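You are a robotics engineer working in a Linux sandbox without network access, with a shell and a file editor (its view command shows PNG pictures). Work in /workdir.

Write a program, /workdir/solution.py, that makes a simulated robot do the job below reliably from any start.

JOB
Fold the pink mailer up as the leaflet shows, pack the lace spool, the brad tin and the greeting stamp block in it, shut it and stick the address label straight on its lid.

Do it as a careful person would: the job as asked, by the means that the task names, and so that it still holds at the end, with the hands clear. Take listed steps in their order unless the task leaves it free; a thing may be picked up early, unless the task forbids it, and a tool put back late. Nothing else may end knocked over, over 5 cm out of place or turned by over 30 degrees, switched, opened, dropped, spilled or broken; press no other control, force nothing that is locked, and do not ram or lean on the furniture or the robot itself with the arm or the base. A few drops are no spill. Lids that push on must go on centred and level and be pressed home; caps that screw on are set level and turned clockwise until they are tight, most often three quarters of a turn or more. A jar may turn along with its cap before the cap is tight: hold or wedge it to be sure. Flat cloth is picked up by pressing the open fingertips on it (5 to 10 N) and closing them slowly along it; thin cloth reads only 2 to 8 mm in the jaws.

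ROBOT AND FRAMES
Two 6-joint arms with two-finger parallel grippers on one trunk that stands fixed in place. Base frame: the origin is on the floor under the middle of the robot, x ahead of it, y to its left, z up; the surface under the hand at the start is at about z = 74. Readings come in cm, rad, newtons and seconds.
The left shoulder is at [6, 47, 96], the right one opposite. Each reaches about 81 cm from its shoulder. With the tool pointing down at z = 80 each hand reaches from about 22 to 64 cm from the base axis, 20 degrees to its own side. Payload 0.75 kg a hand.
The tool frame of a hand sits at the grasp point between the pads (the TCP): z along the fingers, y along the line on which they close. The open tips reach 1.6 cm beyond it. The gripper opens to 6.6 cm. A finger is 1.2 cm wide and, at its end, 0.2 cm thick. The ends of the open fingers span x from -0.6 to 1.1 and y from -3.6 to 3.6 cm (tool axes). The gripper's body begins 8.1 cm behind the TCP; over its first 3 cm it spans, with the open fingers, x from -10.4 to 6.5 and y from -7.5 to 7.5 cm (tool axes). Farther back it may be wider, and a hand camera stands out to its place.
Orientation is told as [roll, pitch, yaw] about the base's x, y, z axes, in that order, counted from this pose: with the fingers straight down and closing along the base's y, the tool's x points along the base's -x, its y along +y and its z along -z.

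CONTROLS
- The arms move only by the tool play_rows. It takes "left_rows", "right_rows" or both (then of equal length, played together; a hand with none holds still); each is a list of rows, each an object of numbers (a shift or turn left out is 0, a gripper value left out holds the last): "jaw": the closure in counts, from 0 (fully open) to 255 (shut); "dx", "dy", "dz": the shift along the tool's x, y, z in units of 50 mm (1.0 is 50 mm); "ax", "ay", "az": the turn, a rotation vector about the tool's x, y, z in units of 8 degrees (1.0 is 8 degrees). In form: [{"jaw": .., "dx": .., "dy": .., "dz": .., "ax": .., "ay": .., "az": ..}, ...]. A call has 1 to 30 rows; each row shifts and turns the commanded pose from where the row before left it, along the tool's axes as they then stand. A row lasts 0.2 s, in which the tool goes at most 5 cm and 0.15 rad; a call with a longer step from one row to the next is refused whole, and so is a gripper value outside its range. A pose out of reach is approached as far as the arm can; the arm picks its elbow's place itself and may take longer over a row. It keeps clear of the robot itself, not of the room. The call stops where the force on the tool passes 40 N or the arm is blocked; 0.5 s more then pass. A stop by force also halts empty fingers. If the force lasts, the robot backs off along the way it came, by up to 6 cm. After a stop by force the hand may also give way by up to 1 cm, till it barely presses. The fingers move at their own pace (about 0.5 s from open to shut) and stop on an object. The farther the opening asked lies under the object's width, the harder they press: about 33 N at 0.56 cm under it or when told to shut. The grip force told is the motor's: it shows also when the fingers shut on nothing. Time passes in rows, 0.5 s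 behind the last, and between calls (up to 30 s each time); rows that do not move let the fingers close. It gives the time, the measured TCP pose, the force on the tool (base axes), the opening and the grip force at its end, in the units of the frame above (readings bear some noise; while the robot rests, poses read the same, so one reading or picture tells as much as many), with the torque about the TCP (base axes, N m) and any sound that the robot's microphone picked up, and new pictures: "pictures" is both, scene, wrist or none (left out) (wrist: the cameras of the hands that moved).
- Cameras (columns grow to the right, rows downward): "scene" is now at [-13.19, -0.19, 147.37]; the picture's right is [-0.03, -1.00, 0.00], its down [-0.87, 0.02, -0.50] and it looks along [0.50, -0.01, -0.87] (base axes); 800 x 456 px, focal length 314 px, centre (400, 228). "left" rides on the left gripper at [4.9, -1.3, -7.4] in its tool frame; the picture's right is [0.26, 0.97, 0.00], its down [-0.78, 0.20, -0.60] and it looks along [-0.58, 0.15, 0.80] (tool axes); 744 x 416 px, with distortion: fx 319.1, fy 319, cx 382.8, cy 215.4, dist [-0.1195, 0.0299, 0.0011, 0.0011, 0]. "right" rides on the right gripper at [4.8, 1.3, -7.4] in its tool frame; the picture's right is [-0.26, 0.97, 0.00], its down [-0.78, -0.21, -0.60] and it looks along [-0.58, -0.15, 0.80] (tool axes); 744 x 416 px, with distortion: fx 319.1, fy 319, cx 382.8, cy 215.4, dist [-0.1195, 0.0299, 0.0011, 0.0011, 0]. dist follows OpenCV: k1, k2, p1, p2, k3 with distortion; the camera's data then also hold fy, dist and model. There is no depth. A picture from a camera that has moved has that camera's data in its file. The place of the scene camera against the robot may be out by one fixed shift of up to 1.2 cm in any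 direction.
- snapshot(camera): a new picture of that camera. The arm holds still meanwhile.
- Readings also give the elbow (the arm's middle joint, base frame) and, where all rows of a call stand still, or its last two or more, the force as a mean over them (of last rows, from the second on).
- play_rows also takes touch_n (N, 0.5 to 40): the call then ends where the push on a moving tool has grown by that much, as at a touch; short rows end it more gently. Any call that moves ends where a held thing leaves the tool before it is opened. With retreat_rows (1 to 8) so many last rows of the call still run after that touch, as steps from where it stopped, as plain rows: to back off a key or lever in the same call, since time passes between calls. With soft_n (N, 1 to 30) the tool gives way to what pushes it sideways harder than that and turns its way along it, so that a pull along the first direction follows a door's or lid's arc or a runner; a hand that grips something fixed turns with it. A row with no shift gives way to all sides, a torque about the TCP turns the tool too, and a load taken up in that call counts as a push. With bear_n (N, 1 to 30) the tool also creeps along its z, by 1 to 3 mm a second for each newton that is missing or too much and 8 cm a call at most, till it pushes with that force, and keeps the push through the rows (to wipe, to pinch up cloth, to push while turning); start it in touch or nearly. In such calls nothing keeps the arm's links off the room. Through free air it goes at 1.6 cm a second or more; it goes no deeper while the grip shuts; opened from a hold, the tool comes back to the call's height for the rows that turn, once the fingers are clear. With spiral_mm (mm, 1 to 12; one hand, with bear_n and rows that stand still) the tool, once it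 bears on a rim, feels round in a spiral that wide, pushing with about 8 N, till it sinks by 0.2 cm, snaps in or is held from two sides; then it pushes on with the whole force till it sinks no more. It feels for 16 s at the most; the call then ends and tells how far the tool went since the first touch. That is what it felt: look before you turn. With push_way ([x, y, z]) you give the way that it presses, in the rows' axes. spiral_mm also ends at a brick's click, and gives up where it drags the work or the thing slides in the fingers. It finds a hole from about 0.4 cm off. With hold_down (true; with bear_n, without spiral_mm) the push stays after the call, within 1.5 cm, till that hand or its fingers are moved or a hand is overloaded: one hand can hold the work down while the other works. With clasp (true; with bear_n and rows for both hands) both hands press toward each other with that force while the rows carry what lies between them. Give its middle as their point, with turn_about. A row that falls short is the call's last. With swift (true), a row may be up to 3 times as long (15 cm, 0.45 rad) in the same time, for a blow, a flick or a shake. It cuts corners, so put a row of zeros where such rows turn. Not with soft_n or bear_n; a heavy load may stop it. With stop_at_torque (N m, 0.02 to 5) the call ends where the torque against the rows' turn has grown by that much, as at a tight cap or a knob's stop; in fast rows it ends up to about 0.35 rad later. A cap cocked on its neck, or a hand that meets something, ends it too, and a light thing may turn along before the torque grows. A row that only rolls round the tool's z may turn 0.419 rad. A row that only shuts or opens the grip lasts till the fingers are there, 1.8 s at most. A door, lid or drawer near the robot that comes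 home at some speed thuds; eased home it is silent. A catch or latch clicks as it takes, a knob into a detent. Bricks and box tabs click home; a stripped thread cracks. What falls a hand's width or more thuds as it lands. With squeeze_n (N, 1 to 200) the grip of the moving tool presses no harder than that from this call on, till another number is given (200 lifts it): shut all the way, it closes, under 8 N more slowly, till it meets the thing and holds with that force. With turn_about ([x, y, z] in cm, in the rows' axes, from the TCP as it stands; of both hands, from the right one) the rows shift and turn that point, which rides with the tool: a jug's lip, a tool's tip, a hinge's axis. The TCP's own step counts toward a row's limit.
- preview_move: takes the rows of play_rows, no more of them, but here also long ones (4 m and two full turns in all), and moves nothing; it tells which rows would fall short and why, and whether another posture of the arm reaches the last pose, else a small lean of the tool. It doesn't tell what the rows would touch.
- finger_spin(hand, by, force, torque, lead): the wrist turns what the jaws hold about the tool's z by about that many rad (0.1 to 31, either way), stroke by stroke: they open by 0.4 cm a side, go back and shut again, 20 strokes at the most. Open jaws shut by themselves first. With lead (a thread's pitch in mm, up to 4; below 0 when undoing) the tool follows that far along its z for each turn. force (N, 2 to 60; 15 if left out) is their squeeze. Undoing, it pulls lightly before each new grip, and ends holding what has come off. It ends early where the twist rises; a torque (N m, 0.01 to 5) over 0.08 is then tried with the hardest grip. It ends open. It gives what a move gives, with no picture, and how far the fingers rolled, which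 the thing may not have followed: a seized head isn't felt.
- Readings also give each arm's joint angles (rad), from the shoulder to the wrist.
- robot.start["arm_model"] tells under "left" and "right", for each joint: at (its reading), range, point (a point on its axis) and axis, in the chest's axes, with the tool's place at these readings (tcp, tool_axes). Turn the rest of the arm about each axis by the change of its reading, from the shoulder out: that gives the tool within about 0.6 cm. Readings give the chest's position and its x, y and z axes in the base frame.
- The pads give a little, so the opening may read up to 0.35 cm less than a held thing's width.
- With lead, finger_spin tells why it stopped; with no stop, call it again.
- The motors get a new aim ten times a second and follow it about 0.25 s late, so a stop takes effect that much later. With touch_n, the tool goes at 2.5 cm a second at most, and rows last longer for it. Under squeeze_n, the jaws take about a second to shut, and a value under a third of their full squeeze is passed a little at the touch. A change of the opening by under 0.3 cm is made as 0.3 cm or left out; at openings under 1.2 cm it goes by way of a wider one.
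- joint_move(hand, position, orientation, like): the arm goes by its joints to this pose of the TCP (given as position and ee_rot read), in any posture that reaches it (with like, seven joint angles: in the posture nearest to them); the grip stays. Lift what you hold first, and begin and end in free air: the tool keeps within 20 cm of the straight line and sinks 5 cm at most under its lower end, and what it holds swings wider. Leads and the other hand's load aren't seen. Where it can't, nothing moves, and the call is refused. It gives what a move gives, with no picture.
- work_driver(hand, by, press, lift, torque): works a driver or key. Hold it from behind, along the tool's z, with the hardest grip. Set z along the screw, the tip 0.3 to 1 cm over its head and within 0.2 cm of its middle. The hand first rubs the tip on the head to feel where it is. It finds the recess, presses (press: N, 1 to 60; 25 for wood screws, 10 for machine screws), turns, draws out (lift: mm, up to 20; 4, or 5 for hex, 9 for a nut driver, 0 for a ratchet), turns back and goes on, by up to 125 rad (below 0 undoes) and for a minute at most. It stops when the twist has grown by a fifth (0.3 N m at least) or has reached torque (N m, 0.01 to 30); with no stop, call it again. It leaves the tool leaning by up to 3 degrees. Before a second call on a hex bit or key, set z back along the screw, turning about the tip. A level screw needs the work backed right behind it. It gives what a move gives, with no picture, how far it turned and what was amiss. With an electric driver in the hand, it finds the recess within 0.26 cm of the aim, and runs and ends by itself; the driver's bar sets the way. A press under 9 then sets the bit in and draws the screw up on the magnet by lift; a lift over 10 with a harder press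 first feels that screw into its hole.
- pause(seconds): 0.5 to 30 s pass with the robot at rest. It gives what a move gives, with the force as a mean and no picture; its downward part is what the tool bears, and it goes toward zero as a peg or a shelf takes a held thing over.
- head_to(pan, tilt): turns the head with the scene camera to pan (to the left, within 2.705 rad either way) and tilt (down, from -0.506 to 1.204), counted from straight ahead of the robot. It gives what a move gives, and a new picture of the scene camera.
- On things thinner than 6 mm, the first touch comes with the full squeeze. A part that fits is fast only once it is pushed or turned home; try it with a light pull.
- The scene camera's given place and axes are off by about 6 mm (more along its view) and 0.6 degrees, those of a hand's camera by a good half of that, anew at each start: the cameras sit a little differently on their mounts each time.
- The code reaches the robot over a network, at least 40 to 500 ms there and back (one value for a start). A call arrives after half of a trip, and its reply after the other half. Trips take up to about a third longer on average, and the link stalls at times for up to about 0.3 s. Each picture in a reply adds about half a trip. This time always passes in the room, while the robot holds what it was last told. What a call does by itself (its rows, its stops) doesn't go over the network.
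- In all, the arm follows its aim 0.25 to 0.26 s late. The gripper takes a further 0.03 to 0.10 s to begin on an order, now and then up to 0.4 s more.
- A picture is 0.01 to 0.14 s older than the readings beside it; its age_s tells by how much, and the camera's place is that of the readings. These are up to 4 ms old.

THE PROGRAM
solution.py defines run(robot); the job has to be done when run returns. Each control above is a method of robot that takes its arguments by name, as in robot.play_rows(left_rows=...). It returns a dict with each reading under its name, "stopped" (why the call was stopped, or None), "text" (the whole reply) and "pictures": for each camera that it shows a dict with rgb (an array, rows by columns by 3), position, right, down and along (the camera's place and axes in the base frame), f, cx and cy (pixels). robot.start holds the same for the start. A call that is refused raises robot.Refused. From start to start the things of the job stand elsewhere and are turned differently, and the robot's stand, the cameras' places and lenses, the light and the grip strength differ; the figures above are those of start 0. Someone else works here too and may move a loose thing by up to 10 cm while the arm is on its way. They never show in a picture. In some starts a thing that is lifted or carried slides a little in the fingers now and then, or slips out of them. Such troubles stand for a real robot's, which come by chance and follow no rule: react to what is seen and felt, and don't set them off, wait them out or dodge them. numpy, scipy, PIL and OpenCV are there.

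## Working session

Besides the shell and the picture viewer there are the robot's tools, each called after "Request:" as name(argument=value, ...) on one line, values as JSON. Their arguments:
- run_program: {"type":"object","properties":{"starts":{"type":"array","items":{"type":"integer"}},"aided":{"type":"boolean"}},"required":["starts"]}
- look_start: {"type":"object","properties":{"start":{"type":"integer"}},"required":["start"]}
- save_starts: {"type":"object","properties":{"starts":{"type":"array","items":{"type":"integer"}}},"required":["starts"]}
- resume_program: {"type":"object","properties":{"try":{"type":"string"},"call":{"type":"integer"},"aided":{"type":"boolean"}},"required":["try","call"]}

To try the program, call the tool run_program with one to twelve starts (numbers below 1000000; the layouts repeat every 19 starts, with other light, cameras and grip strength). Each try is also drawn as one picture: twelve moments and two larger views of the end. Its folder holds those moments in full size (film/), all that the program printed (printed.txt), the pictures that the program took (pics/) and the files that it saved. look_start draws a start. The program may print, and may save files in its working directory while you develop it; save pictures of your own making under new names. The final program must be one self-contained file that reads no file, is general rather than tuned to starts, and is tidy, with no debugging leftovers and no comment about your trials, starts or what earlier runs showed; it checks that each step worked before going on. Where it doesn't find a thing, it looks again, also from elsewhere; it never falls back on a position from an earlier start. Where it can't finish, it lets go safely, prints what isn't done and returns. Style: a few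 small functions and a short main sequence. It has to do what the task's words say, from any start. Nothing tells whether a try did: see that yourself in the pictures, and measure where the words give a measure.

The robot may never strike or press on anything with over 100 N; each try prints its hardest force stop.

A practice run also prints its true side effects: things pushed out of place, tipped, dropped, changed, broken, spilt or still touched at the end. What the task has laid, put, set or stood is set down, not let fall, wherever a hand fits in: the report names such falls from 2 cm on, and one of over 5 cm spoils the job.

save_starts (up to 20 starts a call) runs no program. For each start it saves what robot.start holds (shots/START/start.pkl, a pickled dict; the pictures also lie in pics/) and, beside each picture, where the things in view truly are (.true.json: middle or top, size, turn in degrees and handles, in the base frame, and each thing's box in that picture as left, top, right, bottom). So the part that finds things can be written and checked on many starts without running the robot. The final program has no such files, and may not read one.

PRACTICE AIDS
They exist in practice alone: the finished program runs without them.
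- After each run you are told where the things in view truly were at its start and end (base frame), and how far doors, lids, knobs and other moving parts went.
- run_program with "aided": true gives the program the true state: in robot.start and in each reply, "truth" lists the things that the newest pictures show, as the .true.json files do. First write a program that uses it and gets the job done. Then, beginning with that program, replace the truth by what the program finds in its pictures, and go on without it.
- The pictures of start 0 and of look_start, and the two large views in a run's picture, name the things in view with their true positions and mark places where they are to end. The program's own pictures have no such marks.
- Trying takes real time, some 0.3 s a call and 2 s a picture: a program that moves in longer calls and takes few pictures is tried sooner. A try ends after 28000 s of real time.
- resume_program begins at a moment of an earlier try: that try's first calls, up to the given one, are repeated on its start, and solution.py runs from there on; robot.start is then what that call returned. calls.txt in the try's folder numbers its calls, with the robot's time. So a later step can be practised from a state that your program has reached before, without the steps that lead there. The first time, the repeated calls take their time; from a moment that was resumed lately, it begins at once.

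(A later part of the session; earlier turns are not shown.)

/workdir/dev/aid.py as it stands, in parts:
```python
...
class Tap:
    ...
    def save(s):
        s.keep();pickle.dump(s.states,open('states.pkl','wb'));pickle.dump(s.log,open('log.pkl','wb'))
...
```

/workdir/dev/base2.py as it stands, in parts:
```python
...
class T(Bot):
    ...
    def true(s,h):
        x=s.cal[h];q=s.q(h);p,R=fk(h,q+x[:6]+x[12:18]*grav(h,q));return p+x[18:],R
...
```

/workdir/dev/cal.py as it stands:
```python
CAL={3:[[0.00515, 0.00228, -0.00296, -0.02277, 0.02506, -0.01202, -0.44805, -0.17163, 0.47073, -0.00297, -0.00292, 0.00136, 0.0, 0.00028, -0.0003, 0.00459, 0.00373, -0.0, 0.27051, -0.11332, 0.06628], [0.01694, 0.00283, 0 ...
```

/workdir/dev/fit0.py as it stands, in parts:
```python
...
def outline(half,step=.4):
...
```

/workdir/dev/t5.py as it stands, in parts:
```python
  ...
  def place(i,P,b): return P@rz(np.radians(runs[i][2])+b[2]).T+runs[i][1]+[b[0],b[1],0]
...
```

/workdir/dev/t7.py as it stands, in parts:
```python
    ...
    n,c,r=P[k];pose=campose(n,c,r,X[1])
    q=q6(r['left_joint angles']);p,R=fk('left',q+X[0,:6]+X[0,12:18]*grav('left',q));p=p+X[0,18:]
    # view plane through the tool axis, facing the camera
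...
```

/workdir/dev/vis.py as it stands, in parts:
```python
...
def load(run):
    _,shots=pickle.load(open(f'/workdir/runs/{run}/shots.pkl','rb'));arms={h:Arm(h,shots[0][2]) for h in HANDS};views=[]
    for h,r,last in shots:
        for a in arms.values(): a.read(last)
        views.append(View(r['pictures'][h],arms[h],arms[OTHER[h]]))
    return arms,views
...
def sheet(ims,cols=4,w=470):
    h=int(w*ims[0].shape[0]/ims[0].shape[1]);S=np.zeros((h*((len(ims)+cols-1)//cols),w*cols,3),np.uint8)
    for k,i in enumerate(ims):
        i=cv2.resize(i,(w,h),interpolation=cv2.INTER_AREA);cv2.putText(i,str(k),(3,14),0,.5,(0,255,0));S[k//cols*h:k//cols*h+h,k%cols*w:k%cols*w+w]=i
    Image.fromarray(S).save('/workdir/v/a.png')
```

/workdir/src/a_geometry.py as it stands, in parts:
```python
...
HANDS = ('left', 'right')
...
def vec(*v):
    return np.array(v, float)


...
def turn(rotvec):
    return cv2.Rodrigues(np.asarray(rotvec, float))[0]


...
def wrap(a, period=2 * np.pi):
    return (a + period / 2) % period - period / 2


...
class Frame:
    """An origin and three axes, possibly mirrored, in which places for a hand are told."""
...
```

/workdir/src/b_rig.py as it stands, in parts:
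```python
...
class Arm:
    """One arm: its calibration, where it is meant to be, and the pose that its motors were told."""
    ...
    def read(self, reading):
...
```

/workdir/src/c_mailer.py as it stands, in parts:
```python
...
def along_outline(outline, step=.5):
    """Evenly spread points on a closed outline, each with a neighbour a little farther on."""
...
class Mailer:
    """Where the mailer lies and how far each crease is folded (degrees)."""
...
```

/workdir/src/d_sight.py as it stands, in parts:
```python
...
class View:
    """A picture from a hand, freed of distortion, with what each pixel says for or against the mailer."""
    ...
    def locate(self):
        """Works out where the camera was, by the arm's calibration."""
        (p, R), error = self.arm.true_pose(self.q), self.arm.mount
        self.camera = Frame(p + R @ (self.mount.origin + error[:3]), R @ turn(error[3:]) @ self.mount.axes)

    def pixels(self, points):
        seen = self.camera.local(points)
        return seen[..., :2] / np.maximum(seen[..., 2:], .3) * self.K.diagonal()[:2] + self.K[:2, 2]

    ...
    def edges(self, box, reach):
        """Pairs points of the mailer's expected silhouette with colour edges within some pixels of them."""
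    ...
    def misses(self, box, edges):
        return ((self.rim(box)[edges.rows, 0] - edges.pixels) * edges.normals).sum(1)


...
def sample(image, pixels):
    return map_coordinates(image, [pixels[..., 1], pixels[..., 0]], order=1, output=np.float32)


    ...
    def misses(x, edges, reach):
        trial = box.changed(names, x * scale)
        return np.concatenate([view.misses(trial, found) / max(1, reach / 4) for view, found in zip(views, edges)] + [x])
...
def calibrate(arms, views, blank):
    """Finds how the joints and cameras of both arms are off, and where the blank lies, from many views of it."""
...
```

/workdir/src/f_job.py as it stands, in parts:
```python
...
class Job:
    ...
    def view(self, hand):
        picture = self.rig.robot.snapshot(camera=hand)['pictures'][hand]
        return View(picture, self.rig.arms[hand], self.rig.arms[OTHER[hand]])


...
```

View /workdir/v/a.png

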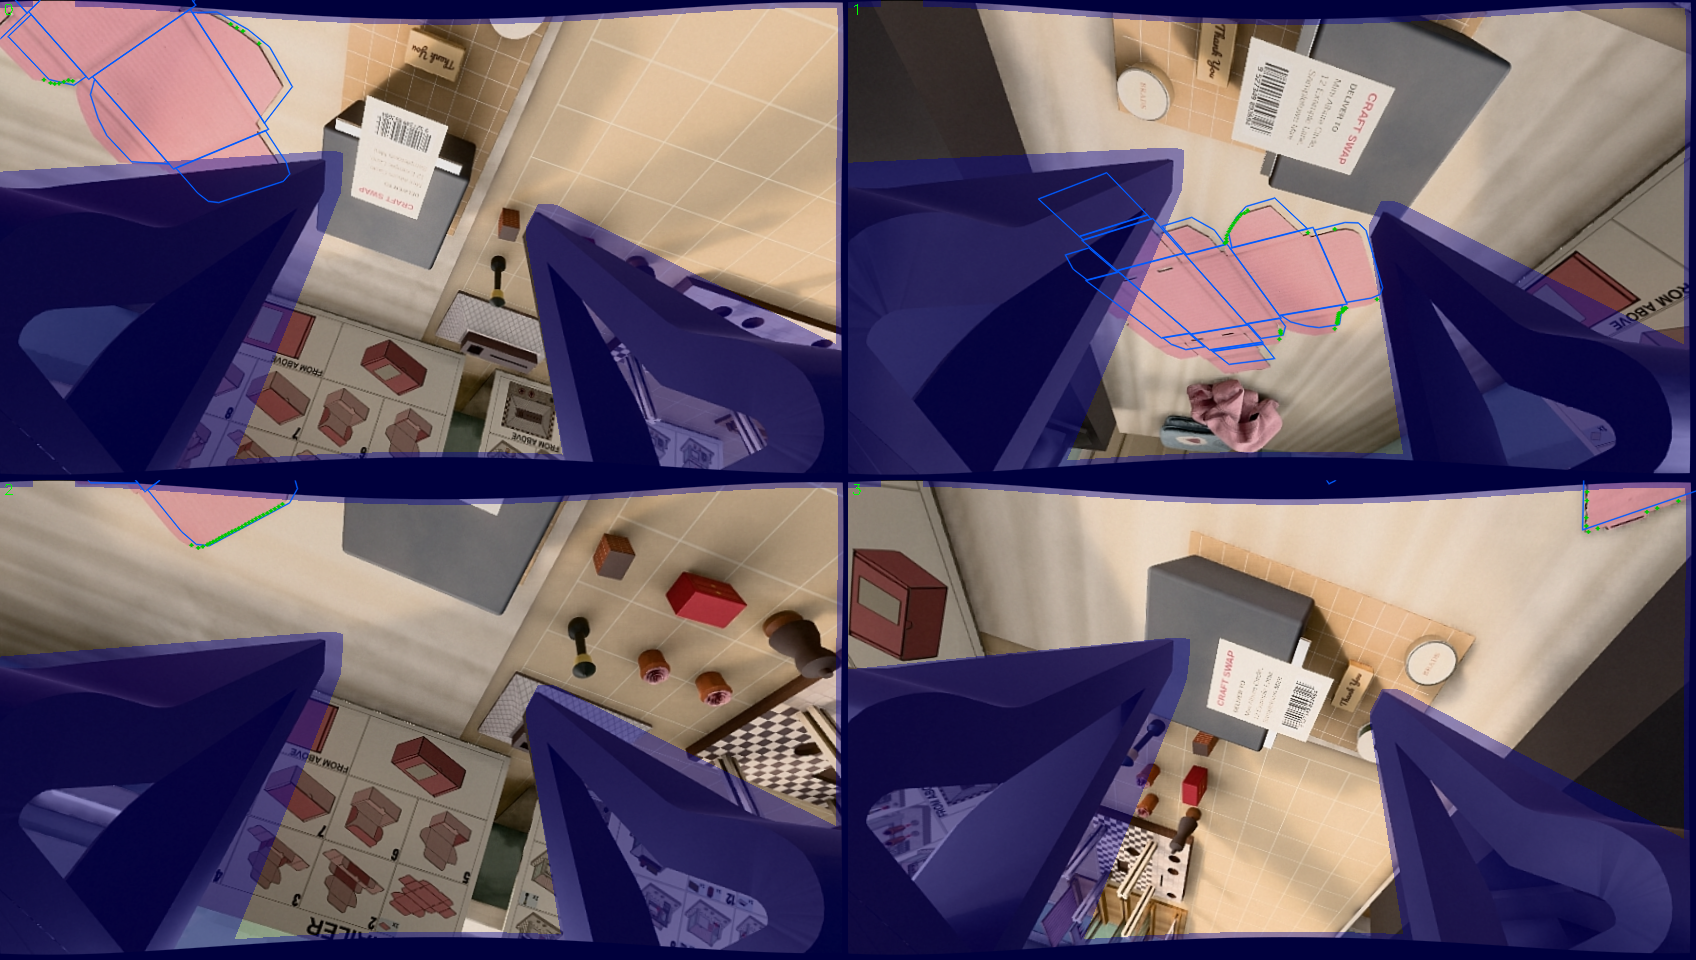

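```bash
cd /workdir; cat > /tmp/t.py <<'EOF'
exec(open('/workdir/dev/vis.py').read());exec(open('/workdir/dev/cal.py').read())
arms,views=load('074_start0')
box=calibrate([arms[h] for h in HANDS],views[:16],Mailer(31.3,-8,-54))
for k in (0,16,17,18,19):
    v=views[k];c0=v.camera;x=np.zeros(6)
    def put(x): v.camera=Frame(c0.origin+x[:3],turn(x[3:]*.02)@c0.axes)
    for reach in (20,14,8,4,4):
        e=v.edges(box,reach)
        def f(x): put(x);return np.r_[v.misses(box,e)*4/reach,x/1.5]
        x=least_squares(f,x,loss='soft_l1').x;put(x)
    print(k,x[:3],np.degrees(x[3:]*.02),len(e.rows),np.median(abs(v.misses(box,e))))
box=calibrate([arms[h] for h in HANDS],views,box);print(box.place)
for h in HANDS:
    a=arms[h];print(np.degrees(a.offset),a.mount[:3],np.degrees(a.mount[3:]),np.degrees(a.flex),a.shift)
print(np.array([np.median(abs(v.misses(box,v.edges(box,8)))) for v in views]))
EOF
python3 /tmp/t.py; cat runs/074_start0/calls.txt | cut -c1-150 | tail -12
```

```text
0 [-0.05 -0.05 -0.01] [ 0.06 -0.11 -0.03] 243 0.22857987978106803
16 [-0.22 -0.15  0.3 ] [1.58 0.02 0.26] 68 0.14505637813939226
17 [ 0.1  -0.14  0.13] [ 1.73 -0.34  0.14] 219 0.18900133847894887
18 [-0.2   0.09  0.17] [1.02 0.34 0.15] 38 0.06470048206212356
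19 [ 0.37 -0.3  -0.17] [-0.28 -0.05 -0.82] 15 0.706340206385909
[ 31.44  -7.06 -53.7 ]
[ 0.69  0.22 -0.19 -1.37 -0.28  1.28] [0.06 0.16 0.1 ] [ 0.03  0.41 -0.05] [-0.   -0.02  0.08  0.09 -0.28  0.  ] [-0.01  0.07  0.24]
[-0.55 -0.53  0.74  1.18 -0.41 -0.88] [ 0.   -0.09 -0.01] [ 0.44 -0.15 -0.01] [ 0.    0.03 -0.   -0.28 -0.12 -0.  ] [ 0.01 -0.07  0.04]
[0.22 0.16 0.34 0.38 0.36 0.27 0.3  0.32 0.25 0.19 0.13 0.13 0.24 0.3  0.22 0.25 0.32 0.18 0.25 0.56]
35 64.8 s snapshot
36 68.3 s play_rows
37 68.5 s snapshot
38 72.7 s play_rows
39 76.6 s play_rows
40 76.9 s snapshot
41 81.0 s play_rows
42 81.2 s snapshot
43 85.4 s play_rows
44 85.6 s snapshot
45 89.7 s play_rows
46 90.0 s snapshot
```

```bash
cd /workdir; cat > /tmp/t.py <<'EOF'
exec(open('/workdir/dev/vis.py').read());exec(open('/workdir/dev/cal.py').read())
arms,views=load('074_start0')
box=calibrate([arms[h] for h in HANDS],views[:16],Mailer(31.3,-8,-54))
_,shots=pickle.load(open(f'/workdir/runs/074_start0/shots.pkl','rb'))
for k in (16,17,18):
    v=views[k];c0=v.camera;x=np.zeros(6);q0=v.q.copy()
    def put(x): v.camera=Frame(c0.origin+x[:3],turn(x[3:]*.02)@c0.axes)
    for reach in (20,14,8,4,4):
        e=v.edges(box,reach)
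        def f(x): put(x);return np.r_[v.misses(box,e)*4/reach,x/1.5]
        x=least_squares(f,x,loss='soft_l1').x;put(x)
    for js in ([0],[1],[2],[3],[4],[5],[3,5],[3,4],[3,4,5],[0,1,2,3,4,5]):
        def f(y): v.q=q0.copy();v.q[js]+=np.radians(y);v.locate();return np.r_[v.misses(box,e),y/5]
        o=least_squares(f,np.zeros(len(js)),loss='soft_l1');print(k,js,o.x,np.median(abs(o.fun)).round(2))
    last=shots[k][2];print(last['left_ft_force'],last['left_joint angles'],q0)
EOF
python3 /tmp/t.py
```

```text
16 [0] [0.07] 0.61
16 [1] [0.08] 0.61
16 [2] [0.07] 0.54
16 [3] [-0.04] 0.92
16 [4] [0.11] 0.49
16 [5] [-0.17] 0.62
16 [3, 5] [-0.08 -0.2 ] 0.51
16 [3, 4] [0.05 0.14] 0.44
16 [3, 4, 5] [ 0.05  0.14 -0.  ] 0.43
16 [0, 1, 2, 3, 4, 5] [ 1.03 -0.33 -0.71 -0.92  1.18  1.55] 0.16
[3.7, -0.9, -0.7] [0.382, -0.243, 0.0, 2.126, 0.141, 1.115, 0.34] [ 0.38 -0.24  2.13  0.14  1.11  0.34]
17 [0] [0.01] 0.23
17 [1] [0.01] 0.21
17 [2] [0.] 0.22
17 [3] [-0.01] 0.21
17 [4] [0.] 0.22
17 [5] [-0.01] 0.24
17 [3, 5] [-0.02 -0.03] 0.21
17 [3, 4] [-0.01 -0.  ] 0.2
17 [3, 4, 5] [-0.04 -0.04 -0.09] 0.21
17 [0, 1, 2, 3, 4, 5] [ 0.28 -0.02 -0.18 -0.24  0.15  0.36] 0.18
[-1.6, 0.0, 1.2] [0.374, 0.021, 0.0, 1.916, 0.18, 1.157, -1.267] [ 0.37  0.02  1.92  0.18  1.16 -1.27]
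18 [0] [0.11] 0.17
18 [1] [0.26] 0.67
18 [2] [0.2] 0.14
18 [3] [0.18] 0.54
18 [4] [0.26] 0.22
18 [5] [-0.44] 0.45
18 [3, 5] [-0.13 -0.57] 0.36
18 [3, 4] [-0.04  0.28] 0.07
18 [3, 4, 5] [-0.03  0.29  0.03] 0.05
18 [0, 1, 2, 3, 4, 5] [ 0.26 -0.44 -0.5  -0.66  1.42  0.64] 0.07
[-2.8, 0.8, 0.5] [0.326, 0.04, 0.0, 1.845, 0.094, 0.956, 0.304] [0.33 0.04 1.84 0.09 0.96 0.3 ]
```

```bash
cd /workdir
cat > /tmp/t.py <<'EOF'
exec(open('/workdir/dev/vis.py').read());import json
def top(v,c,z,half,k=10):
    g=np.mgrid[-half:half:1/k,-half:half:1/k];P=np.dstack([g[1]+c[0],g[0]+c[1],0*g[0]+z])
    return cv2.remap(v.rgb,np.float32(v.pixels(P)),None,cv2.INTER_LINEAR).astype(np.uint8)
arms,views=load('074_start0')
box=calibrate([arms[h] for h in HANDS],views,Mailer(31.3,-8,-54))
ims=[]
for v in (views[17],views[19],views[16]):
    for c,z,h in (((27.6,25.1),76.2,3),((32.8,29.6),76.2,3),((28,34.5),76.2,3),((39.6,29.4),82,6)):
        i=top(v,c,z,h,120/h)[::-1].copy()
        for t in range(0,240,int(120/h)): i[t,:6]=255,0,0;i[:6,t]=255,0,0
        ims.append(i)
sheet(ims,6,240)
a=np.array(Image.open('/workdir/v/a.png'))
ims=[np.array(Image.open(f'/workdir/shots/{k}/pics/000_left.png')) for k in range(19)]
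sheet(ims,5,288);b=np.array(Image.open('/workdir/v/a.png'));Image.fromarray(np.vstack([a,b])).save('/workdir/v/a.png')
EOF
python3 /tmp/t.py
```

```text
(no output)
```

View /workdir/v/a.png

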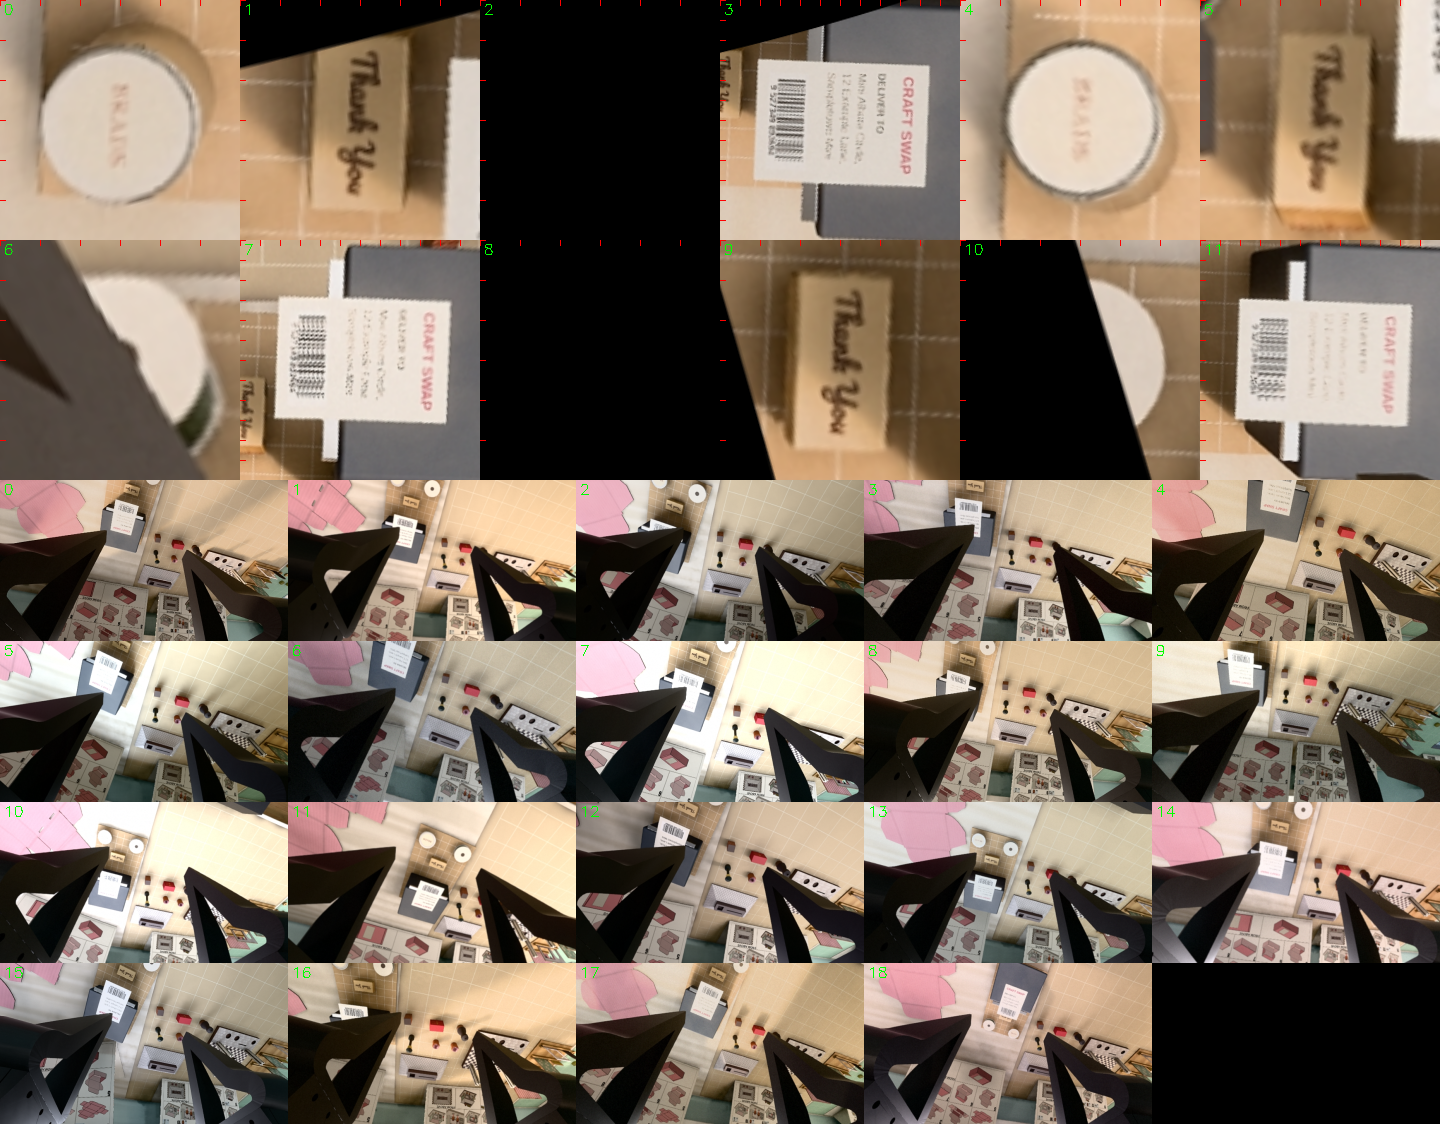

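```bash
cd /workdir; cat > src/d_things.py <<'EOF'


# ---------------------------------------------------------------- seeing the small things

def ring(radius, n=12):
    return radius * np.exp(2j * np.pi * np.arange(n) / n)


def patch(width, *rows):
    return (np.linspace(-width / 2, width / 2, 15)[:, None] + 1j * vec(*rows)).ravel()


def oblong(width, depth):
    return np.array([complex(x * width, y * depth) / 2 for x, y in ((1, -1), (1, 1), (-1, 1), (-1, -1))])


Look = namedtuple('Look', 'bottom height outline yaws ink plain contrast')
LOOKS = {'lace spool': Look(74.5, 1.7, ring(2.1, 40), [0], ring(.25), ring(1.2), (.45, 9)),
         'brad tin': Look(74.5, 1.7, ring(1.95, 40), [0], ring(.25), ring(1.45), (-.03, .3)),
         'stamp block': Look(74.5, 1.7, oblong(4.4, 2.4), range(0, 180, 6), patch(3.2, -.2, 0, .2), patch(3.6, -.9, .9), (.2, 9)),
         'label': Look(82, 0, oblong(6, 8.5), range(0, 360, 4), patch(3.8, -2.9, -2.2), patch(3.8, -1.3, 2.6), (.12, 9))}


def spot(view, name, near, span, bottom=None):
    """Looks for the top of a thing within span cm of a place. Gives how well it matches (up to 1) and (x, y, z, yaw)."""
    look = LOOKS[name]
    bottom, half = bottom or look.bottom, span + 6.5
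    x, y = np.mgrid[-half:half:.1, -half:half:.1]
    pixels = np.float32(view.pixels(np.dstack([x + near[0], y + near[1], 0 * x + bottom + look.height])))
    light = cv2.GaussianBlur(np.log(cv2.remap(view.rgb, pixels, None, cv2.INTER_LINEAR) + 10), (0, 0), 1)
    slope = ((np.gradient(light, axis=0) + 1j * np.gradient(light, axis=1)) ** 2).mean(2) * (sample(view.clear, pixels) > .5)
    light = light.mean(2)
    rim, onward = (along_outline(np.column_stack([look.outline.real, look.outline.imag]), .35) @ [1, 1j]).T
    normals = -np.exp(-2j * np.angle(onward - rim))

    def best(centre, reach, step, yaws, softness):
        edges = slope / (abs(slope) + softness ** 2)
        places = centre + np.mgrid[-reach:reach:step, -reach:reach:step].reshape(2, -1).T @ [1, 1j]
        trials = []
        for yaw in yaws:
            spin = np.exp(1j * np.radians(yaw))

            def under(image, points):
                at = (places[:, None] + points * spin + half * (1 + 1j)) * 10 + .5 + .5j
                return image[at.real.astype(int), at.imag.astype(int)]
            contrast = under(light, look.plain).mean(1) - under(light, look.ink).mean(1)
            score = (under(edges, rim) @ normals / spin ** 2).real / len(rim) - 3 * abs(contrast - np.clip(contrast, *look.contrast))
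            trials.append((score.max(), places[score.argmax()], yaw))
        return max(trials, key=lambda trial: trial[0])
    _, centre, yaw = best(0, span, .2, look.yaws, .04)
    _, centre, yaw = best(centre, .3, .04, yaw + np.arange(-4, 4.1, .5) * (len(look.yaws) > 1), .12)
    return best(centre, .05, .05, [yaw], .03)[0], vec(near[0] + centre.real, near[1] + centre.imag, bottom, yaw)
EOF
cat > /tmp/t.py <<'EOF'
exec(open('/workdir/dev/vis.py').read());import json
N={'greeting stamp block':'stamp block','address label':'label'}
t0=time.time()
for k in range(19):
    s=pickle.load(open(f'/workdir/shots/{k}/start.pkl','rb'));A={h:Arm(h,s) for h in HANDS};v=View(s['pictures']['left'],A['left'],A['right']);out=f'{k:2d}'
    T={N.get(t['name'],t['name']):t for t in json.load(open(f'/workdir/shots/{k}/pics/000_scene.true.json'))['things']}
    for n in LOOKS:
        if n not in T: out+=' |'+' '*27;continue
        t=T[n];c=np.array(t['centre']);ol=LOOKS[n].outline*np.exp(1j*np.radians(t['yaw']))
        vis=sample(v.clear,v.pixels(np.c_[c[0]+ol.real,c[1]+ol.imag,0*ol.real+LOOKS[n].bottom+LOOKS[n].height])).mean()
        sc,p=spot(v,n,(40,30),14);out+=f' | v{vis:.1f} s{sc:5.2f} {p[0]-c[0]:5.1f}{p[1]-c[1]:5.1f}{wrap(p[3]-t["yaw"],360 if n=="label" else 180)*(len(LOOKS[n].yaws)>1):5.0f}'
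    print(out)
print(time.time()-t0)
EOF
python3 /tmp/t.py
```

```text
 0 | v0.4 s 0.37  10.7 -1.0   -0 | v0.0 s 0.40  13.2 -2.4   -0 | v1.0 s 0.86  -0.2 -1.1    0 | v1.0 s 0.86  -0.1 -1.0   -1
 1 | v1.0 s 0.79  -0.7 -1.2   -0 | v0.5 s 0.42  13.8  7.5   -0 | v1.0 s 0.92  -0.6 -1.0    2 | v0.8 s 0.66  -0.7 -0.5    2
 2 | v1.0 s 0.94   0.5 -0.3   -0 | v0.3 s 0.43   9.2  2.5   -0 | v1.0 s 0.93   0.5 -0.2    2 | v0.5 s 0.48  -6.8  1.4  -89
 3 | v0.0 s 0.51  11.1 -0.8    0 | v0.0 s 0.53  15.5 -2.4    0 | v0.5 s 0.64   0.4 -0.9   -0 | v0.8 s 0.58  -1.7 -0.9    1
 4 | v0.0 s 0.30  18.5  7.1    0 | v0.0 s 0.39  12.5 10.9    0 | v0.0 s 0.28  19.2 14.7  -30 | v0.5 s 0.59   0.7  1.2   -2
 5 | v0.0 s 0.55  11.4 -0.4   -0 | v0.0 s 0.45  13.5  8.7   -0 | v0.2 s 0.62   7.9  4.8   -6 | v0.8 s 0.75   0.5  1.9   -2
 6 | v0.0 s 0.18   9.8-12.0   -0 | v0.0 s 0.34  13.8 10.6   -0 | v0.0 s 0.48   5.4  7.0  -10 | v0.5 s 0.63   0.4  4.4  -95
 7 | v0.4 s 0.42  11.6 -0.6   -0 | v0.0 s 0.57  12.8  8.9   -0 | v1.0 s 0.93  -0.0  1.5    1 | v0.8 s 0.61  -0.1  1.3 -180
 8 | v0.6 s 0.60   0.6 -0.1   -0 | v0.0 s 0.39  13.4  7.3   -0 | v1.0 s 0.94   0.6  0.2    2 | v0.5 s 0.43  -6.7  1.2  -88
 9 | v0.0 s 0.52  10.7 12.3   -0 | v0.0 s 0.55  11.1 21.5   -0 | v0.5 s 0.57   5.5  1.9   -6 | v0.8 s 0.66  -0.5 -1.5    3
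10 | v1.0 s 0.85   1.1 -0.5   -0 | v1.0 s 0.71   1.0 -0.5   -0 | v1.0 s 0.92   1.1 -0.6   -0 | v0.8 s 0.46 -12.3  2.7   89
11 | v1.0 s 0.91   0.5  1.7   -0 | v1.0 s 0.95  -0.3  1.5   -0 | v1.0 s 0.88   0.1  1.2   -4 | v1.0 s 0.86   0.2  0.4   -5
12 | v0.3 s 0.55  10.7 -2.6   -0 | v0.0 s 0.45  12.3  6.7   -0 | v0.8 s 0.44   6.5  2.3   -5 | v0.5 s 0.52  -1.0 -0.4  175
13 | v1.0 s 0.93   0.5  1.6    0 | v1.0 s 0.93   0.1  1.7    0 | v1.0 s 0.91   0.2  1.4   -2 | v1.0 s 0.85   0.2  0.9   -3
14 | v0.7 s 0.67   0.0  0.6   -0 | v0.2 s 0.43  14.6 10.2   -0 | v1.0 s 0.91   0.2  0.9    2 | v0.8 s 0.68   0.2  1.2    4
15 | v0.2 s 0.40   1.6 -1.0   -0 | v0.0 s 0.37  15.4 -5.2   -0 | v0.8 s 0.93   1.5 -0.9   -1 | v1.0 s 0.79   1.2 -0.8   -1
16 | v0.5 s 0.34  11.2  5.9    0 | v0.2 s 0.50   0.3  8.1    0 | v1.0 s 0.93   0.7 -1.2    3 | v0.5 s 0.49  -7.0  3.9   90
17 | v0.3 s 0.39  17.0  6.1   -0 | v0.0 s 0.43  15.2  8.2   -0 | v0.8 s 0.93   0.6  0.5   -5 | v1.0 s 0.89   0.4 -0.0   -5
18 | v1.0 s 0.76   0.5  2.1   -0 | v1.0 s 0.80   0.6  2.0   -0 | v1.0 s 0.53  -0.2 14.1  -68 | v1.0 s 0.90   0.7  1.6    1
67.07029032707214
```

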